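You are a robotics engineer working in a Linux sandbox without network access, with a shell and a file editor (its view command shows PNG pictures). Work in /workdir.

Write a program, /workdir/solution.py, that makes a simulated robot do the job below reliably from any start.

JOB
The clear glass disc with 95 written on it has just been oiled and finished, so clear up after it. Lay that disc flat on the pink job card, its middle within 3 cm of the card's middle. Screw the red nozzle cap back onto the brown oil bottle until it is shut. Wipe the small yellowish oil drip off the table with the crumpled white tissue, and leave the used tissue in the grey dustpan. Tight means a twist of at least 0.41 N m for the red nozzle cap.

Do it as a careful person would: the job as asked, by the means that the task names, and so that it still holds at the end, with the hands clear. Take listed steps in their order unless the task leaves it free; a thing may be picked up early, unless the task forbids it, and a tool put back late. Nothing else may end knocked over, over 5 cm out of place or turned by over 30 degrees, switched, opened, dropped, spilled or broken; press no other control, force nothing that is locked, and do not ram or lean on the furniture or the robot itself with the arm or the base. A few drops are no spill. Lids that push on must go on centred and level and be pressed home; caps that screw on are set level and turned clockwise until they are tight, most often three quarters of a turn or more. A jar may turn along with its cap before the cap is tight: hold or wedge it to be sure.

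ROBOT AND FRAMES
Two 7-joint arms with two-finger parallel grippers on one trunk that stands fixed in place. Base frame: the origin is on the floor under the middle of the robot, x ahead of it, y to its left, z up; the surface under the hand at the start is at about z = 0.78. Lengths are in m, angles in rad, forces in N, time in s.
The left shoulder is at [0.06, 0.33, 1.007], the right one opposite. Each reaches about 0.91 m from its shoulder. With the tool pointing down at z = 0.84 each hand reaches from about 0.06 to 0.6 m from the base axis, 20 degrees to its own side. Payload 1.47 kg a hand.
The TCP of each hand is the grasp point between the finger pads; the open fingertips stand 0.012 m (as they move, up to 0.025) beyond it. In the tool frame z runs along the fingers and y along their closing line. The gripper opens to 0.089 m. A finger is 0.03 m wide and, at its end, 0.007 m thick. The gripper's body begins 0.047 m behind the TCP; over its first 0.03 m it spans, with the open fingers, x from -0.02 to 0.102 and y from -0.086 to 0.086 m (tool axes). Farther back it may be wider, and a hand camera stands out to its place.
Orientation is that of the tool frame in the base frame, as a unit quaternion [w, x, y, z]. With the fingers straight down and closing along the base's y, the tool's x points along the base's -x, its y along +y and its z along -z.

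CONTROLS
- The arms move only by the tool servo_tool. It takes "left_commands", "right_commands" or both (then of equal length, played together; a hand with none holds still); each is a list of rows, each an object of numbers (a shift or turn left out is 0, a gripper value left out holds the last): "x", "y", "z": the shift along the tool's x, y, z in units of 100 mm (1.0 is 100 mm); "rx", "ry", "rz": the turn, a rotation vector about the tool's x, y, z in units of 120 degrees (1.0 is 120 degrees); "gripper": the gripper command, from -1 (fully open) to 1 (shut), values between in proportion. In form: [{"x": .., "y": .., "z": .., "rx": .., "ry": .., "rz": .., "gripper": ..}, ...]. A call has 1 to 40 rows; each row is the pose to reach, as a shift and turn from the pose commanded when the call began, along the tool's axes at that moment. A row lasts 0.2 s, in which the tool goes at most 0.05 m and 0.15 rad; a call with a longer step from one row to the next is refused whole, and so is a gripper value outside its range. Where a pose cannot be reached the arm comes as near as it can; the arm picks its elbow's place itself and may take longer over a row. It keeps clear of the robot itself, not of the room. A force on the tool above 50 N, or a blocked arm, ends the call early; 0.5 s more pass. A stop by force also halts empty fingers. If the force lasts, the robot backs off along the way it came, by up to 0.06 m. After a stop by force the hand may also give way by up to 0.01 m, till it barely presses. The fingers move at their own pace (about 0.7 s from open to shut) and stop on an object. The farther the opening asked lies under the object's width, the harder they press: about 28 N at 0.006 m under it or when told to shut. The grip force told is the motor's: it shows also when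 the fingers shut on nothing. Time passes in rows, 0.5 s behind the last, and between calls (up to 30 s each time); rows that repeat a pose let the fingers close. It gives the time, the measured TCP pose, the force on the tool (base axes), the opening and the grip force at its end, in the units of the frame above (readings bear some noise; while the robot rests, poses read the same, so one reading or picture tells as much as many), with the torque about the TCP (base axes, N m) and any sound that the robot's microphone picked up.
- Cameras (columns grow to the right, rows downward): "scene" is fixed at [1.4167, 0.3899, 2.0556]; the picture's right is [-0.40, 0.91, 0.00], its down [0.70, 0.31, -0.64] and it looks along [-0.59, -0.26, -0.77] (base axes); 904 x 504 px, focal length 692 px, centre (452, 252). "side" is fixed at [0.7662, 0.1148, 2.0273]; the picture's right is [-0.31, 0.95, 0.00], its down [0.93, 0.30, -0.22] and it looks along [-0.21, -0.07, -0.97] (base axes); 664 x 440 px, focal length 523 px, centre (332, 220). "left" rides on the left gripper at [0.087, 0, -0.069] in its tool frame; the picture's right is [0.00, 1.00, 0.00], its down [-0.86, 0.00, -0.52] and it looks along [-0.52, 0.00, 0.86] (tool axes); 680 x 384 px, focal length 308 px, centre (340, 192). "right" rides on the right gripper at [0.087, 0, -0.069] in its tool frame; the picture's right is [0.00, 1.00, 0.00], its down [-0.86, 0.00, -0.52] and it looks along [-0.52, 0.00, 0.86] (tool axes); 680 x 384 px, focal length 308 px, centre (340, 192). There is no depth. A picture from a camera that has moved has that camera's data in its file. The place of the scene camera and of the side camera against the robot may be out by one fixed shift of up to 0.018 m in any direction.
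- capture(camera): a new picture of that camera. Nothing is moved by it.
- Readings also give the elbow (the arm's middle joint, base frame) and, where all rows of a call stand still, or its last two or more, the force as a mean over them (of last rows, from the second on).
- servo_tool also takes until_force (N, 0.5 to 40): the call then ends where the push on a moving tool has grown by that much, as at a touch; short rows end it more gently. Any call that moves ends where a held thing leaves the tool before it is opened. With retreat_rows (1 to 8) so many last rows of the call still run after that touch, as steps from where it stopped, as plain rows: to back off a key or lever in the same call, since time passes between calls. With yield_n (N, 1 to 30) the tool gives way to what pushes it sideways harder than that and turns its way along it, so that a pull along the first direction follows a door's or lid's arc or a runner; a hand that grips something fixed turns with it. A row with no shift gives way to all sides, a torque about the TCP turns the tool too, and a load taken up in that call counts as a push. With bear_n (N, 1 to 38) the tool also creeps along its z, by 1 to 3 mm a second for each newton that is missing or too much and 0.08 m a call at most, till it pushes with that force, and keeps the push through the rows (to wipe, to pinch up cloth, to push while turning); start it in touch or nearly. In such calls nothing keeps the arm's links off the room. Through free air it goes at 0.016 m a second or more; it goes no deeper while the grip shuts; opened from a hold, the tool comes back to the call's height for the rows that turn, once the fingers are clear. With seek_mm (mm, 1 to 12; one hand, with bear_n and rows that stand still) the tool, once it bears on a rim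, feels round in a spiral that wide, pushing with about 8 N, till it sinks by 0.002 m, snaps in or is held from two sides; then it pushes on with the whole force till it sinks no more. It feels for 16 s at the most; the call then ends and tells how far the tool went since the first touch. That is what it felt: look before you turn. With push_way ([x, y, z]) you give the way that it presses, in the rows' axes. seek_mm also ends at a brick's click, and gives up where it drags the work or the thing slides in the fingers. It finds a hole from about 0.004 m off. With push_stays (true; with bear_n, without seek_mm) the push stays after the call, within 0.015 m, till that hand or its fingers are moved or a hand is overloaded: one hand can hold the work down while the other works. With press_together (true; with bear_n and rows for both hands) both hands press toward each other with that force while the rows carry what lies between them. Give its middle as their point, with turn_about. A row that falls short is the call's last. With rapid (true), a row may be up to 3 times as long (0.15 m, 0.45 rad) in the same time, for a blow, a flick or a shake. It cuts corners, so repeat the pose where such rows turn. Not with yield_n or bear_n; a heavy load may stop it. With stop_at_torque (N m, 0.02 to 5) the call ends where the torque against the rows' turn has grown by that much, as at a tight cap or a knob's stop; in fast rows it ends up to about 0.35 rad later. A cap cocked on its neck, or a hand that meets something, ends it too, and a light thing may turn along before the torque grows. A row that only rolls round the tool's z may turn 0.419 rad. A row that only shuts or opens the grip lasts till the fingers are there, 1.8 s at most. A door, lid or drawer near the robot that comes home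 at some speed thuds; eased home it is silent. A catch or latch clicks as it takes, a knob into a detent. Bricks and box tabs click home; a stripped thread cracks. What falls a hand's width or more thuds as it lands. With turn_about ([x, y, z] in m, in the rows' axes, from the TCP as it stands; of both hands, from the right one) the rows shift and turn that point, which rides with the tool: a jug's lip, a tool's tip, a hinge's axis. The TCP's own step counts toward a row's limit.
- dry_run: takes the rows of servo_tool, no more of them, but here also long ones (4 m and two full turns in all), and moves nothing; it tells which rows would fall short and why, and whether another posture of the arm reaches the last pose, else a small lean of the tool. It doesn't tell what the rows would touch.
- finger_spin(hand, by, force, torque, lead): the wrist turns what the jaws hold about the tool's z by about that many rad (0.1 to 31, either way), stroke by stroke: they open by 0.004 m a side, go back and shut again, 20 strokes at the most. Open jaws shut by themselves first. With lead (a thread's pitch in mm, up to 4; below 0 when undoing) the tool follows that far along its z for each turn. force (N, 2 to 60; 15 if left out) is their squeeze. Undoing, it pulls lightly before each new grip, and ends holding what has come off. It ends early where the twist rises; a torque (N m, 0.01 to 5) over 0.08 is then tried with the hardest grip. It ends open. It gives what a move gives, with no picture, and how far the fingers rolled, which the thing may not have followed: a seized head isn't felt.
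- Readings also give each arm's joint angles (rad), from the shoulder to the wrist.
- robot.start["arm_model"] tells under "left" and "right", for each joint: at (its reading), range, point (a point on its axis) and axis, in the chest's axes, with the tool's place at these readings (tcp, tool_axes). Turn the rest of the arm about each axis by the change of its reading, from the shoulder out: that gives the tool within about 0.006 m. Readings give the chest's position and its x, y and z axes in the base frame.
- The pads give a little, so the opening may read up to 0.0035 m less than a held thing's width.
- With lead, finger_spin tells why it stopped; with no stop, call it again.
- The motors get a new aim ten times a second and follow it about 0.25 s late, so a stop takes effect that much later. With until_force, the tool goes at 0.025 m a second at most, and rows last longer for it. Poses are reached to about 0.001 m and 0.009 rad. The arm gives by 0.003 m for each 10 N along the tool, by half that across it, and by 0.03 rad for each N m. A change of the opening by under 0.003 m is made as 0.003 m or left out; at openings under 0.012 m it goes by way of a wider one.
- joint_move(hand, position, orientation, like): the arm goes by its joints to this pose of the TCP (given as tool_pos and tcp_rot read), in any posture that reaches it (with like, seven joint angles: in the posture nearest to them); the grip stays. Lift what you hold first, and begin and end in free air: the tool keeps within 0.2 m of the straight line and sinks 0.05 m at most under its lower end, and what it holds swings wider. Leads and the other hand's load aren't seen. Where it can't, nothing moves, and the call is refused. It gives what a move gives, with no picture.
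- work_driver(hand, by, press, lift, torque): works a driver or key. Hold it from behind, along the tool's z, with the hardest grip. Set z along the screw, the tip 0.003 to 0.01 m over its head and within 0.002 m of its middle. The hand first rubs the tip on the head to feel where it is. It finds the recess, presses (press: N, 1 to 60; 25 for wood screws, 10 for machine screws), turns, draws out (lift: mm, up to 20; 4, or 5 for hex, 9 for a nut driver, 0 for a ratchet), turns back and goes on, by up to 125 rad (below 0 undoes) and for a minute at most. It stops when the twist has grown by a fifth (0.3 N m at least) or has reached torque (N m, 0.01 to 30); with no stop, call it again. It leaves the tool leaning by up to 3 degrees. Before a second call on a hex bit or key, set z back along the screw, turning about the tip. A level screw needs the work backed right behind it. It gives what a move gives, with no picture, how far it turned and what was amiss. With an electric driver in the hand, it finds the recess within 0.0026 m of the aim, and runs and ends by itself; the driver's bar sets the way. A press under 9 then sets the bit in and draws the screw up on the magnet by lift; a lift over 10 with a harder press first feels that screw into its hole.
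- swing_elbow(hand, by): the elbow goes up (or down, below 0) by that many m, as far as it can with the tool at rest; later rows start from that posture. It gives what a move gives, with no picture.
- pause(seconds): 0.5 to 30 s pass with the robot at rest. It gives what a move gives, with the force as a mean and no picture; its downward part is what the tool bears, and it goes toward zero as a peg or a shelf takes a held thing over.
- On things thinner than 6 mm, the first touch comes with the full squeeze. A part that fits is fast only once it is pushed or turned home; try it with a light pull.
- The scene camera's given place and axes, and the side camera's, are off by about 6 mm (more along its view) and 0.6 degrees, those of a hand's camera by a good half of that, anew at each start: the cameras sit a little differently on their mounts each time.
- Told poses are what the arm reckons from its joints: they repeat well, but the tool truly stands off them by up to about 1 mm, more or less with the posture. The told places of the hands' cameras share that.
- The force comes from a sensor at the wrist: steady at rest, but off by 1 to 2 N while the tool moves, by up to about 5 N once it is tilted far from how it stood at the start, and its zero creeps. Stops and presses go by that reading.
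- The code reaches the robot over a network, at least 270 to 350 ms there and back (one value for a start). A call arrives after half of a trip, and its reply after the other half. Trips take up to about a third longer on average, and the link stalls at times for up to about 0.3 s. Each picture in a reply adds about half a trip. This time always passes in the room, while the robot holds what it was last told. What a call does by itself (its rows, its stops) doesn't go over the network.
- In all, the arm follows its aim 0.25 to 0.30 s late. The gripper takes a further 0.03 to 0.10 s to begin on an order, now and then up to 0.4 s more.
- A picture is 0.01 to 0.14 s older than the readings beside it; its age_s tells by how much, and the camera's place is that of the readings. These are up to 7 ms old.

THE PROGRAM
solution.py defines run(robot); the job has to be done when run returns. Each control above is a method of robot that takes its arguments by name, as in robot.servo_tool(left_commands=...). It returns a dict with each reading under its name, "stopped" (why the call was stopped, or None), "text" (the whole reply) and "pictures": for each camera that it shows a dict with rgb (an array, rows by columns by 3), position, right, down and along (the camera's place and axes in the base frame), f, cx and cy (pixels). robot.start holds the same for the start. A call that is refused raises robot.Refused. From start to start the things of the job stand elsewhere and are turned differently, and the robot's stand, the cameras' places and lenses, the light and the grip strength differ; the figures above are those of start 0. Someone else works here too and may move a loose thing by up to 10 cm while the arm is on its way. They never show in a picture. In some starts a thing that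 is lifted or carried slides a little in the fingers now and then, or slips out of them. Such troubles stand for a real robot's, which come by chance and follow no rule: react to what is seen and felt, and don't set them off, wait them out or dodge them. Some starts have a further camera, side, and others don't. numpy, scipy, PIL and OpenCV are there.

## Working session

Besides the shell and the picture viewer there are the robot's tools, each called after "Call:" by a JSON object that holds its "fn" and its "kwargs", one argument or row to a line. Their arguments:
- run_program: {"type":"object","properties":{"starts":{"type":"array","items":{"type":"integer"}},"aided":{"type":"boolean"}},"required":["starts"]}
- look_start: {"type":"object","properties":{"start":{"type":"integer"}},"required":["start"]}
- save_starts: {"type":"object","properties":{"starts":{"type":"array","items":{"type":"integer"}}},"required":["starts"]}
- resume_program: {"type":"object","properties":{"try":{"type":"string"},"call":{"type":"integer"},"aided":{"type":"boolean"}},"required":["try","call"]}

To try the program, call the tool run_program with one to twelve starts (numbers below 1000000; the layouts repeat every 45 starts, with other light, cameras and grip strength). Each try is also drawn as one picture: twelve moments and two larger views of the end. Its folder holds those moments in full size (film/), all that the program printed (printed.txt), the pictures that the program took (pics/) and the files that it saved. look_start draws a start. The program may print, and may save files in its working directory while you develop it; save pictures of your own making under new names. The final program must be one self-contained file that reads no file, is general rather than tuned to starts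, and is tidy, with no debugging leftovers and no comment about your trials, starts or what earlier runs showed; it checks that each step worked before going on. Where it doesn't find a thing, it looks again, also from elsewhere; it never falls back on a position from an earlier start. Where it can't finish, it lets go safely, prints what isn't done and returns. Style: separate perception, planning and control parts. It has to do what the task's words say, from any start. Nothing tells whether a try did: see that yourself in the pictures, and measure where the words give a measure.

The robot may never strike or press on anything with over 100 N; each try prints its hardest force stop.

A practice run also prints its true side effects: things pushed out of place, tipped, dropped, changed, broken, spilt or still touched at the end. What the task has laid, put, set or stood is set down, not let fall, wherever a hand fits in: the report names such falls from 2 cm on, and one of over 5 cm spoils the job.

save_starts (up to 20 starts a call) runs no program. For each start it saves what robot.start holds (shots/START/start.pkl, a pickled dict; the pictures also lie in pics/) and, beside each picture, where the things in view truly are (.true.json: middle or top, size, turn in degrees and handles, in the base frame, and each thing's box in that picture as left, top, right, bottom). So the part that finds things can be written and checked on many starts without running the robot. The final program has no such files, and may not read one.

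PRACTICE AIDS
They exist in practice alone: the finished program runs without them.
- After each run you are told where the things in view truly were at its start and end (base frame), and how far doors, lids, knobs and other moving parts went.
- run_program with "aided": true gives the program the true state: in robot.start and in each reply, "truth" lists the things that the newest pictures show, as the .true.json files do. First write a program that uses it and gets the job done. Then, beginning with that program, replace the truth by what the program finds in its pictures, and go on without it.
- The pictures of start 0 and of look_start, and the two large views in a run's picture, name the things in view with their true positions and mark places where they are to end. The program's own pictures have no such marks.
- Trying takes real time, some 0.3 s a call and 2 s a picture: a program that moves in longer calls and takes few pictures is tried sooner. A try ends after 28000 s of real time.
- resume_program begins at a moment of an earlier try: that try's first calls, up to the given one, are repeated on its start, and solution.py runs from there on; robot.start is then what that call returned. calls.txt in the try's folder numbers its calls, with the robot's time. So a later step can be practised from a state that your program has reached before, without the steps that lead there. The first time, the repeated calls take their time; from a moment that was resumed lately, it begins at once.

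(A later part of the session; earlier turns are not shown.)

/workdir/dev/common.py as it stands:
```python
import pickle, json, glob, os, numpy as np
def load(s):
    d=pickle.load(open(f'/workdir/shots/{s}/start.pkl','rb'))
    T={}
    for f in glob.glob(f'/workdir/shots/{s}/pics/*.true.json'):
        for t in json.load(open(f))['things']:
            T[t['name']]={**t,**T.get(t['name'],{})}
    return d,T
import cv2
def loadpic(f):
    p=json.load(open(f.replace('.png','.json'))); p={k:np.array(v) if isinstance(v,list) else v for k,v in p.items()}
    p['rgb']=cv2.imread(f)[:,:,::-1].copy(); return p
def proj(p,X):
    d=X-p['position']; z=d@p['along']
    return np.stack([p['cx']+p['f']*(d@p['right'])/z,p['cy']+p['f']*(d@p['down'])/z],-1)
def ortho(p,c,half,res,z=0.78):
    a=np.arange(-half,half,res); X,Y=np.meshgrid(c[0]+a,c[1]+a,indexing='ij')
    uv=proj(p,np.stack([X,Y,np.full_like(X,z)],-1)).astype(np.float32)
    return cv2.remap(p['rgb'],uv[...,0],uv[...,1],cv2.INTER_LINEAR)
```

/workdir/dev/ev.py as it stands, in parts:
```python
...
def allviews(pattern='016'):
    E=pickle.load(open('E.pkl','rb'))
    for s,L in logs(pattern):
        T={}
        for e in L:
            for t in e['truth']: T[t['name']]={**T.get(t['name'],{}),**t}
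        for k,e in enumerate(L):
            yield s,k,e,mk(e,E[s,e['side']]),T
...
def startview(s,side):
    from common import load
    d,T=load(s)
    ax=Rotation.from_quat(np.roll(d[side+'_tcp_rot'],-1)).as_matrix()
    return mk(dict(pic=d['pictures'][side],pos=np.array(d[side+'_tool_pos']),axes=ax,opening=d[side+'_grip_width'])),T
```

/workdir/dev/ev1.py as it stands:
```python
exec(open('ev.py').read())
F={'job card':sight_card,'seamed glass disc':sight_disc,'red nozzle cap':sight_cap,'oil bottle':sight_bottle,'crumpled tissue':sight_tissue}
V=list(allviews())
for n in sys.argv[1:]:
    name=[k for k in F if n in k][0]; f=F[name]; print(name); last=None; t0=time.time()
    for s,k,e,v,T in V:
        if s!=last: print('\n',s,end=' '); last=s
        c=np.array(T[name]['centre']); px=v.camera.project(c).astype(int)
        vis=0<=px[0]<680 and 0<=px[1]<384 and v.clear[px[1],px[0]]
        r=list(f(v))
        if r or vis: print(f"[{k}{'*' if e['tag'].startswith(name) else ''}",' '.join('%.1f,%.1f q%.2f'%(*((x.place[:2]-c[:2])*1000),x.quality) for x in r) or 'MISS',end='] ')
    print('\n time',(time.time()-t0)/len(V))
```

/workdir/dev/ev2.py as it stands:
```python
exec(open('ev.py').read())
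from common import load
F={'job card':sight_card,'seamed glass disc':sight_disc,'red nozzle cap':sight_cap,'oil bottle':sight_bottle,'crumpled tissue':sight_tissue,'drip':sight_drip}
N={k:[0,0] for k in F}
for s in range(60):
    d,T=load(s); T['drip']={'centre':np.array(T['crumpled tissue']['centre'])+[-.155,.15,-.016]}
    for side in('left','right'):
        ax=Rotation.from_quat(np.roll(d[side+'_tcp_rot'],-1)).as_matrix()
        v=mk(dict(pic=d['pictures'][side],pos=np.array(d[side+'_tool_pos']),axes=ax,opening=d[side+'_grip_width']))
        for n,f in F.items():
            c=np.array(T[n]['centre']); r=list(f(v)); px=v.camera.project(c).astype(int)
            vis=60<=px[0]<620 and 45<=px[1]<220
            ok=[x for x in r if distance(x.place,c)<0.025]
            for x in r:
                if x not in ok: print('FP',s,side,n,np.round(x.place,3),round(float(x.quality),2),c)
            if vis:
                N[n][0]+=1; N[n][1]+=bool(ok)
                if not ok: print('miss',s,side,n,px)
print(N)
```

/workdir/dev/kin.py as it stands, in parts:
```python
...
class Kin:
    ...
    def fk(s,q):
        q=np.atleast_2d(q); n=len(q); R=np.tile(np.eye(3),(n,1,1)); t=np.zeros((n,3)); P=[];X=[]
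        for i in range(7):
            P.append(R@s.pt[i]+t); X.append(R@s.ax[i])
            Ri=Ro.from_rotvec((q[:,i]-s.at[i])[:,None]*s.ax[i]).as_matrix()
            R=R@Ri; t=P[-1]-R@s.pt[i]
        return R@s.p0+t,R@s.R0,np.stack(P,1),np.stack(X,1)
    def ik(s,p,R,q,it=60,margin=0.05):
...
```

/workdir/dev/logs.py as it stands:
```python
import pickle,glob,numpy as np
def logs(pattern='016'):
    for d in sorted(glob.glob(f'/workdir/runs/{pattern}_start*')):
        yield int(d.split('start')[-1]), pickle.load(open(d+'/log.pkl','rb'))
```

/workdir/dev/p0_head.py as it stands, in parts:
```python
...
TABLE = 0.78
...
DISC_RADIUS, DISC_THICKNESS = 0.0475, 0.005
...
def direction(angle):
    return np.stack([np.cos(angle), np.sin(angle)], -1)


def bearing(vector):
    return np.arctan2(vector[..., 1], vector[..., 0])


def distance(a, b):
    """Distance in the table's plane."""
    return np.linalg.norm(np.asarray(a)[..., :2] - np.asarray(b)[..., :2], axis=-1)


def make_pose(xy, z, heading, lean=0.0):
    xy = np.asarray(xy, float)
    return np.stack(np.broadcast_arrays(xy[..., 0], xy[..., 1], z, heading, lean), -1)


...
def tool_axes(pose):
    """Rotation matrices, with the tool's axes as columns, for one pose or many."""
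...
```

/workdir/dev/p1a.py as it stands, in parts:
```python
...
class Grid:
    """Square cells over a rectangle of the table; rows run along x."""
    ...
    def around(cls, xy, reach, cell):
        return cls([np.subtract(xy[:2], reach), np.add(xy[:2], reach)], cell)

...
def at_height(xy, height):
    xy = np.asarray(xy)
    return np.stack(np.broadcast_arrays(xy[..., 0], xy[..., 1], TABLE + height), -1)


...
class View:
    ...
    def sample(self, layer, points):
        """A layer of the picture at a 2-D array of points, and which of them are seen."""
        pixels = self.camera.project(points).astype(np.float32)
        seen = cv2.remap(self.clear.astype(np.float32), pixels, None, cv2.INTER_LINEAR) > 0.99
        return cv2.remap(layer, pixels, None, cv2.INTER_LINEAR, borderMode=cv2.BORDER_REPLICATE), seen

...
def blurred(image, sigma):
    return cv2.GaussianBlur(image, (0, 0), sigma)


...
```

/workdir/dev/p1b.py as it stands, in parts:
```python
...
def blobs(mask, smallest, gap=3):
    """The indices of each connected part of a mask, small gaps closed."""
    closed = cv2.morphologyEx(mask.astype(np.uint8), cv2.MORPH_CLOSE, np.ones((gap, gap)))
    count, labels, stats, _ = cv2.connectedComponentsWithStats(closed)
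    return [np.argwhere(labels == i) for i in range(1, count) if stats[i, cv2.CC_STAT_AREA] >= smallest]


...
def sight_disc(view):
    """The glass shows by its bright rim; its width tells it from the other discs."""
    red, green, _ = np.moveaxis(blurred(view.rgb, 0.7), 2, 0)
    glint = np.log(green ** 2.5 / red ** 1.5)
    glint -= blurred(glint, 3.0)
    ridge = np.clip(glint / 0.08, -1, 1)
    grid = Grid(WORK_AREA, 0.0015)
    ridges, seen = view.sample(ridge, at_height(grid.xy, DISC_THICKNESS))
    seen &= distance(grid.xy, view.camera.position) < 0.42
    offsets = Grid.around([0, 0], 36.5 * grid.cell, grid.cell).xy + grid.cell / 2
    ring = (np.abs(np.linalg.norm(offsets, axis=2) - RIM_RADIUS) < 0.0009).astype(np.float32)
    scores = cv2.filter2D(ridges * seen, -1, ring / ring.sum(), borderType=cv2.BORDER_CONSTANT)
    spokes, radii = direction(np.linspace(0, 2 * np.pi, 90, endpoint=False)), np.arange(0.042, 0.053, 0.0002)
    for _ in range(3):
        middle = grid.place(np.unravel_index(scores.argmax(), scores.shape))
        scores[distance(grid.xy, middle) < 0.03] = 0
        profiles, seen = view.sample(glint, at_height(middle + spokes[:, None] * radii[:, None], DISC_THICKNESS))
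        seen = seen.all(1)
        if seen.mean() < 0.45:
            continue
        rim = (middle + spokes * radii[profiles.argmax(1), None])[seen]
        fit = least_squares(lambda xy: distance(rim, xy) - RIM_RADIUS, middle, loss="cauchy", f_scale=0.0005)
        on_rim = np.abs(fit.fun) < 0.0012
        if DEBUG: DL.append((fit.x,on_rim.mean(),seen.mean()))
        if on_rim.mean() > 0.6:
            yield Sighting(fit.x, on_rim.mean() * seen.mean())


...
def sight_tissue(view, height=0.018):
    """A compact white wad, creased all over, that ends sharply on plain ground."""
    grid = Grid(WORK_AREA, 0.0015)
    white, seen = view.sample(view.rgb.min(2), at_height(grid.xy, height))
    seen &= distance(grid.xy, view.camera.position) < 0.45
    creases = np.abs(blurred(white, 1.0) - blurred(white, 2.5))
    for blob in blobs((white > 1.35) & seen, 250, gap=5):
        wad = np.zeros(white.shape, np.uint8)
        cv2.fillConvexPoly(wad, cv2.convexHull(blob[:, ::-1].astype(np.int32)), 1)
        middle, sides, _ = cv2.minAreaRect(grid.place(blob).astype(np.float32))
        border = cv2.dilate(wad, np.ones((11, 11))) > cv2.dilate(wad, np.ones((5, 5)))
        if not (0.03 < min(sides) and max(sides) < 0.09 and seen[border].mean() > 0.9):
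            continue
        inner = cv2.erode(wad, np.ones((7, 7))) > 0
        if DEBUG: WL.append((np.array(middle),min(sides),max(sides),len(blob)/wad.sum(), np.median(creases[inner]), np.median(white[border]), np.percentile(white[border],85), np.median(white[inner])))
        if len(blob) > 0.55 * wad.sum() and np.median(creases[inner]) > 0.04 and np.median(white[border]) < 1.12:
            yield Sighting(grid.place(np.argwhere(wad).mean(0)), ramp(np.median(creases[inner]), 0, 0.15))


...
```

```bash
cd /workdir/dev && python3 - <<'EOF'
s=open('p1b.py').read()
s=s.replace('''        if DEBUG: DL.append((fit.x,on_rim.mean(),seen.mean()))
        if on_rim.mean() > 0.6:
''','''        writing = np.percentile(view.sample(glint, at_height(Grid.around(fit.x, 0.02, 0.001).xy, DISC_THICKNESS))[0], 96)
        if DEBUG: DL.append((fit.x,on_rim.mean(),seen.mean(),writing))
        if on_rim.mean() > 0.55 and writing > 0.09:
''')
s=s.replace('''    creases = np.abs(blurred(white, 1.0) - blurred(white, 2.5))
    for blob in blobs((white > 1.35) & seen, 250, gap=5):''','''    ground = cv2.medianBlur(np.clip(100 * np.where(seen, white, 1), 50, 255).astype(np.uint8), 91) / 100
    white = white / ground
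    creases = np.abs(blurred(white, 1.0) - blurred(white, 2.5))
    for blob in blobs((white > 1.35) & seen, 250, gap=5):''')
s=s.replace("np.median(creases[inner]) > 0.04 and np.median(white[border]) < 1.12:","np.median(creases[inner]) > 0.045 and np.median(white[inner]) > 1.45 * np.median(white[border]):")
s=s.replace("np.percentile(white[border],85), np.median(white[inner])))","np.median(white[inner])/np.median(white[border]), np.median(white[inner])))")
open('p1b.py','w').write(s)
EOF
python3 - <<'EOF'
exec(open('ev.py').read())
DEBUG=1; np.set_printoptions(precision=3,suppress=True,linewidth=200)
VV=[startview(s,side) for s in range(60) for side in('left','right')]+[(v,T) for s,k,e,v,T in allviews()]
D=[];W=[]
for v,T in VV:
    DL=[];WL=[]
    list(sight_disc(v)); list(sight_tissue(v))
    D+=[(distance(x[0],T['seamed glass disc']['centre'])<0.02,*x[1:],*x[0]) for x in DL]
    W+=[(distance(x[0],T['crumpled tissue']['centre'])<0.025,*x[1:],*x[0]) for x in WL]
D=np.array(D,float);W=np.array(W,float)
print('disc true',np.sort(D[D[:,0]==1,3])[:20],(D[:,0]==1).sum()); f=D[D[:,0]==0]; print(f[np.argsort(-f[:,1])[:6]], np.percentile(f[:,3],[50,75,90]))
print(np.percentile(W[W[:,0]==1],[0,5,50,95,100],axis=0),(W[:,0]==1).sum()); print(np.percentile(W[W[:,0]==0],[0,5,50,95,100],axis=0),(W[:,0]==0).sum())
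EOF
python3 ev2.py; python3 ev1.py cap card | cut -c1-220
```

```text
disc true [0.137 0.151 0.152 0.167 0.169 0.169 0.172 0.173 0.174 0.175 0.187 0.187 0.188 0.193 0.196 0.198 0.198 0.2   0.2   0.2  ] 126
[[ 0.     0.509  0.589  0.408  0.401 -0.054]
 [ 0.     0.5    1.     0.31   0.458  0.105]
 [ 0.     0.489  1.     0.019  0.136 -0.321]
 [ 0.     0.478  1.     0.015  0.118  0.347]
 [ 0.     0.467  1.     0.09   0.407  0.023]
 [ 0.     0.467  1.     0.289  0.584 -0.188]] [0.212 0.301 0.402]
[[ 1.     0.053  0.056  0.822  0.074  0.871  1.756  1.631  0.471 -0.394]
 [ 1.     0.055  0.057  0.833  0.085  0.896  1.782  1.671  0.474 -0.349]
 [ 1.     0.056  0.062  0.862  0.115  0.912  1.934  1.767  0.481 -0.297]
 [ 1.     0.058  0.066  0.886  0.136  0.953  2.075  1.882  0.532 -0.243]
 [ 1.     0.059  0.066  0.893  0.156  0.959  2.212  1.997  0.536 -0.237]] 77
[[ 0.     0.03   0.042  0.511  0.012  0.446  1.178  1.299  0.139 -0.59 ]
 [ 0.     0.035  0.044  0.541  0.022  0.763  1.186  1.309  0.243 -0.587]
 [ 0.     0.056  0.079  0.604  0.035  1.087  1.228  1.348  0.594 -0.458]
 [ 0.     0.079  0.086  0.954  0.041  1.123  3.067  2.34   0.657 -0.103]
 [ 0.     0.081  0.089  0.972  0.042  1.139  3.713  2.381  1.045  0.316]] 43
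miss 14 right red nozzle cap [594 214]
miss 53 right crumpled tissue [188 215]
{'job card': [23, 23], 'seamed glass disc': [43, 43], 'red nozzle cap': [71, 70], 'oil bottle': [39, 39], 'crumpled tissue': [60, 59], 'drip': [37, 37]}
red nozzle cap

 1 [0 -2.0,-1.0 q0.80] [6 -0.1,1.9 q0.85] [8 -0.5,1.7 q0.87] [10 -0.3,1.6 q0.73] [12* -1.1,1.5 q0.91] [13* -0.9,1.4 q0.92] [14 -0.9,1.9 q0.82] [15 MISS] 
 16 [6 2.1,-0.7 q0.84] [8 1.8,-1.0 q0.86] [9 1.8,-0.9 q0.88] [10 0.9,-0.2 q0.77] [12* 1.4,-0.5 q0.90] [13 1.3,-1.0 q0.89] [14 1.5,-0.6 q0.87] 
 26 [0 0.9,1.0 q0.74] [6 2.0,0.2 q0.82] [8 1.6,0.2 q0.86] [10 MISS] [12* 1.1,-0.2 q0.91] [13* 1.7,-0.2 q0.92] [14 1.6,0.6 q0.76] [15 MISS] 
 32 [0 1.1,0.8 q0.82] [6 1.7,-1.5 q0.82] [8 1.4,-1.8 q0.87] [10 1.4,-1.3 q0.82] [12* 1.2,-1.2 q0.90] [13 0.9,-1.1 q0.89] [14 1.0,-1.9 q0.87] 
 35 [0 MISS] [6 1.1,-1.7 q0.82] [8 0.9,-1.7 q0.87] [11 1.3,-2.3 q0.67] [12* 0.6,-1.6 q0.91] [14 0.3,-1.5 q0.86] 
 8 [6 -1.0,0.6 q0.92] [8 -0.8,0.8 q0.88] [9 -1.0,0.5 q0.77] [10 MISS] [12* -1.0,0.6 q0.92] [13* -0.7,0.7 q0.93] [14 -1.2,1.0 q0.92] [15 -1.0,0.9 q0.91] 
 time 0.06518098615830945
job card

 1 [7 -0.5,0.9 q0.95] [8 -0.8,1.2 q0.95] [10 -1.3,1.3 q0.94] [11* -1.0,1.4 q0.96] [12 -0.8,0.2 q0.94] [14 -1.9,1.2 q0.86] [15 -0.6,1.4 q0.86] 
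 16 [6 2.9,-1.4 q0.63] [7 1.6,-1.2 q0.91] [8 1.7,-2.0 q0.64] [11* 1.3,-0.7 q0.96] [12 2.2,-1.1 q0.96] [13 1.6,-1.4 q0.95] [14 2.2,-1.0 q0.91] 
 26 [6 1.4,-0.6 q0.96] [7 1.3,-0.6 q0.95] [11* 1.2,-0.4 q0.95] [12 1.3,-1.6 q0.82] 
 32 [7 0.8,-3.0 q0.94] [8 1.2,-2.7 q0.94] [10 0.4,-3.0 q0.86] [11* 1.2,-1.9 q0.95] [12 1.8,-1.9 q0.94] [13 2.4,-2.1 q0.92] 
 35 [6 0.9,-2.4 q0.96] [7 0.5,-2.6 q0.96] [10 -0.3,-4.3 q0.92] [11* 1.0,-2.7 q0.96] [13 0.8,-3.1 q0.97] [14 0.1,-3.5 q0.95] 
 8 [1 0.2,-2.4 q0.65] [6 -0.2,1.2 q0.69] [7 -1.3,0.9 q0.87] [8 -1.2,1.1 q0.95] [10 -1.2,0.5 q0.86] [11* -1.2,0.9 q0.96] [12 -1.5,1.7 q0.69] [13 MISS] [14 -2.2,1.0 q0.92] 
 time 0.07611069371623377
```

```bash
cd /workdir/dev && sed -i 's/np.median(creases\[inner\]) > 0.045 and np.median(white\[inner\]) > 1.45/np.median(creases[inner]) > 0.052 and np.median(white[inner]) > 1.45/' p1b.py
python3 - <<'EOF'
exec(open('p0_head.py').read())
from common import load
from kin import Kin
np.set_printoptions(precision=2,suppress=True,linewidth=200)
d,T=load(0); K=Kin(d,'right'); print(K.lo,K.hi); print(K.fk(K.at)[2][0])
sh=np.array([.06,-.33])
seeds=np.array([[.95,1.07,-.27,1.33,-2,.87,2.6],[.88,1.09,-.57,1.48,2.65,1.13,-2.4]])
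for xy in [(.40,0.0),(.55,.15),(.6,.33)]:
    xy=np.array(xy); f=bearing(xy-sh); print(xy,distance(xy,sh),np.degrees(f))
    offs=np.radians(np.arange(-75,76,15))
    P=make_pose(xy-0.014*direction(f+offs),TABLE+.057,f+offs,np.radians(85))
    out=[]
    for s in seeds:
        q,ok=K.ik(P[:,:3],tool_axes(P),np.tile(s,(len(P),1)),it=100,margin=0.1); out.append((q,ok,K.fk(q)[2]))
    for i,o in enumerate(offs):
        print('%4.0f'%np.degrees(o),*[(str(q[i])+' el%.2f wr%.2f'%(J[i,3,2]-TABLE,J[i,5,2]-TABLE)) if ok[i] else '-'*20 for q,ok,J in out])
rows=[]
for s in range(45):
    d,T=load(s); b=np.array(T['oil bottle']['centre'][:2]); c=np.array(T['red nozzle cap']['centre'][:2])
    rows.append((distance(b,sh),distance(b,[.06,.33]),distance(b,c)))
rows=np.array(rows); print(np.sort(rows,0).T)
EOF
```

```text
[-3.05 -2.02 -3.05 -0.05 -3.05 -1.66 -3.05] [3.05 2.06 3.05 3.16 3.05 3.11 3.05]
[[ 0.06 -0.33  1.01]
 [ 0.06 -0.33  1.01]
 [-0.01 -0.47  1.26]
 [ 0.03 -0.44  1.28]
 [ 0.29 -0.22  1.35]
 [ 0.29 -0.22  1.35]
 [ 0.35 -0.17  1.25]]
[0.4 0. ] 0.4738143096192854 44.14490260373328
 -75 [ 1.4   0.68 -0.08  2.01 -1.23  1.58  2.7 ] el0.42 wr0.15 [ 1.95  1.61 -1.1   1.38  2.95 -1.13 -1.1 ] el0.19 wr0.04
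 -60 [ 1.44  0.56 -0.11  2.25 -1.47  1.45  2.8 ] el0.45 wr0.15 [-0.92 -1.63  2.    1.73  2.95 -0.78 -1.06] el0.19 wr0.04
 -45 [ 1.47  0.46 -0.17  2.46 -1.77  1.36  2.93] el0.47 wr0.15 --------------------
 -30 -------------------- --------------------
 -15 -------------------- --------------------
   0 -------------------- --------------------
  15 -------------------- [ 1.2   0.37 -0.61  2.79  2.72  1.53 -2.93] el0.48 wr0.15
  30 -------------------- [ 1.11  0.48 -0.73  2.67  2.31  1.66 -2.86] el0.47 wr0.15
  45 [ 2.23 -1.67 -2.04  2.04 -2.83 -0.44  0.86] el0.17 wr0.03 [ 1.05  0.63 -0.8   2.49  2.01  1.81 -2.81] el0.44 wr0.15
  60 [ 2.46 -1.63 -2.    1.73 -2.95 -0.78  1.06] el0.19 wr0.04 [ 0.98  0.78 -0.83  2.26  1.79  1.98 -2.77] el0.41 wr0.15
  75 [ 2.73 -1.61 -2.04  1.38 -2.95 -1.13  1.1 ] el0.19 wr0.04 [ 0.92  0.92 -0.83  1.99  1.64  2.13 -2.76] el0.38 wr0.15
[0.55 0.15] 0.6859300255857007 44.40934278535333
 -75 [ 1.22  1.22 -0.12  1.03 -1.33  1.56  2.25] el0.28 wr0.13 --------------------
 -60 [ 1.24  0.98 -0.14  1.47 -1.55  1.32  2.44] el0.35 wr0.14 --------------------
 -45 [ 1.24  0.83 -0.2   1.73 -1.84  1.14  2.63] el0.39 wr0.14 [ 1.67  1.77 -1.34  0.95  2.95 -0.71 -1.21] el0.16 wr0.05
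 -30 [ 1.25  0.75 -0.28  1.91 -2.21  1.01  2.86] el0.41 wr0.15 [ 1.95  1.89 -1.41  1.48  2.95 -0.19 -1.05] el0.13 wr0.04
 -15 [ 0.89  0.66  0.    2.03 -2.71  1.07  2.95] el0.43 wr0.15 --------------------
   0 -------------------- --------------------
  15 -------------------- [ 1.16  0.74 -0.51  2.06  2.83  1.18 -2.69] el0.41 wr0.15
  30 [-0.4   1.89  1.41  1.47 -2.95 -0.19  1.05] el0.13 wr0.04 [ 1.07  0.82 -0.57  1.97  2.5   1.37 -2.55] el0.39 wr0.14
  45 [-0.11  1.77  1.34  0.95 -2.95 -0.71  1.21] el0.16 wr0.05 [ 0.97  0.94 -0.62  1.78  2.26  1.57 -2.45] el0.36 wr0.14
  60 -------------------- [ 0.85  1.1  -0.64  1.49  2.08  1.76 -2.35] el0.32 wr0.13
  75 -------------------- [ 0.69  1.31 -0.63  1.04  1.97  1.92 -2.22] el0.26 wr0.12
[0.6  0.33] 0.8527602242131138 50.71059313749964
 -75 -------------------- --------------------
 -60 -------------------- --------------------
 -45 [ 1.11  1.51 -0.07  0.52 -1.69  1.    2.05] el0.19 wr0.11 --------------------
 -30 [ 1.1   1.22 -0.15  1.   -2.06  0.76  2.45] el0.28 wr0.14 --------------------
 -15 [ 1.08  1.15 -0.23  1.11 -2.52  0.6   2.86] el0.30 wr0.15 [ 1.32  1.88 -1.37  0.59  1.84 -0.29 -0.25] el0.13 wr0.01
   0 -------------------- --------------------
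  15 [ 0.45  1.88  1.37  0.59 -1.84 -0.29  0.24] el0.13 wr0.01 [ 1.11  1.18 -0.47  1.17  2.79  0.78 -2.47] el0.30 wr0.14
  30 -------------------- [ 1.01  1.27 -0.51  1.05  2.5   1.01 -2.25] el0.27 wr0.13
  45 -------------------- [ 0.82  1.53 -0.56  0.56  2.28  1.17 -2.  ] el0.19 wr0.11
  60 -------------------- --------------------
  75 -------------------- --------------------
[[0.43 0.47 0.51 0.53 0.53 0.57 0.58 0.59 0.6  0.6  0.62 0.64 0.64 0.65 0.66 0.66 0.67 0.67 0.67 0.67 0.68 0.68 0.68 0.7  0.71 0.72 0.74 0.75 0.77 0.77 0.77 0.78 0.79 0.8  0.8  0.81 0.81 0.81 0.84
  0.85 0.85 0.87 0.88 0.9  0.91]
 [0.32 0.34 0.43 0.43 0.43 0.46 0.46 0.46 0.48 0.5  0.5  0.52 0.52 0.52 0.54 0.54 0.54 0.54 0.54 0.55 0.55 0.55 0.56 0.57 0.58 0.58 0.59 0.6  0.6  0.61 0.61 0.61 0.61 0.61 0.62 0.63 0.64 0.65 0.66
  0.67 0.68 0.69 0.69 0.69 0.74]
 [0.07 0.08 0.09 0.1  0.11 0.11 0.12 0.12 0.12 0.13 0.13 0.13 0.13 0.14 0.15 0.17 0.17 0.17 0.17 0.18 0.18 0.18 0.19 0.19 0.19 0.2  0.21 0.21 0.21 0.22 0.22 0.23 0.23 0.25 0.25 0.25 0.26 0.27 0.28
  0.28 0.29 0.3  0.32 0.32 0.38]]
```

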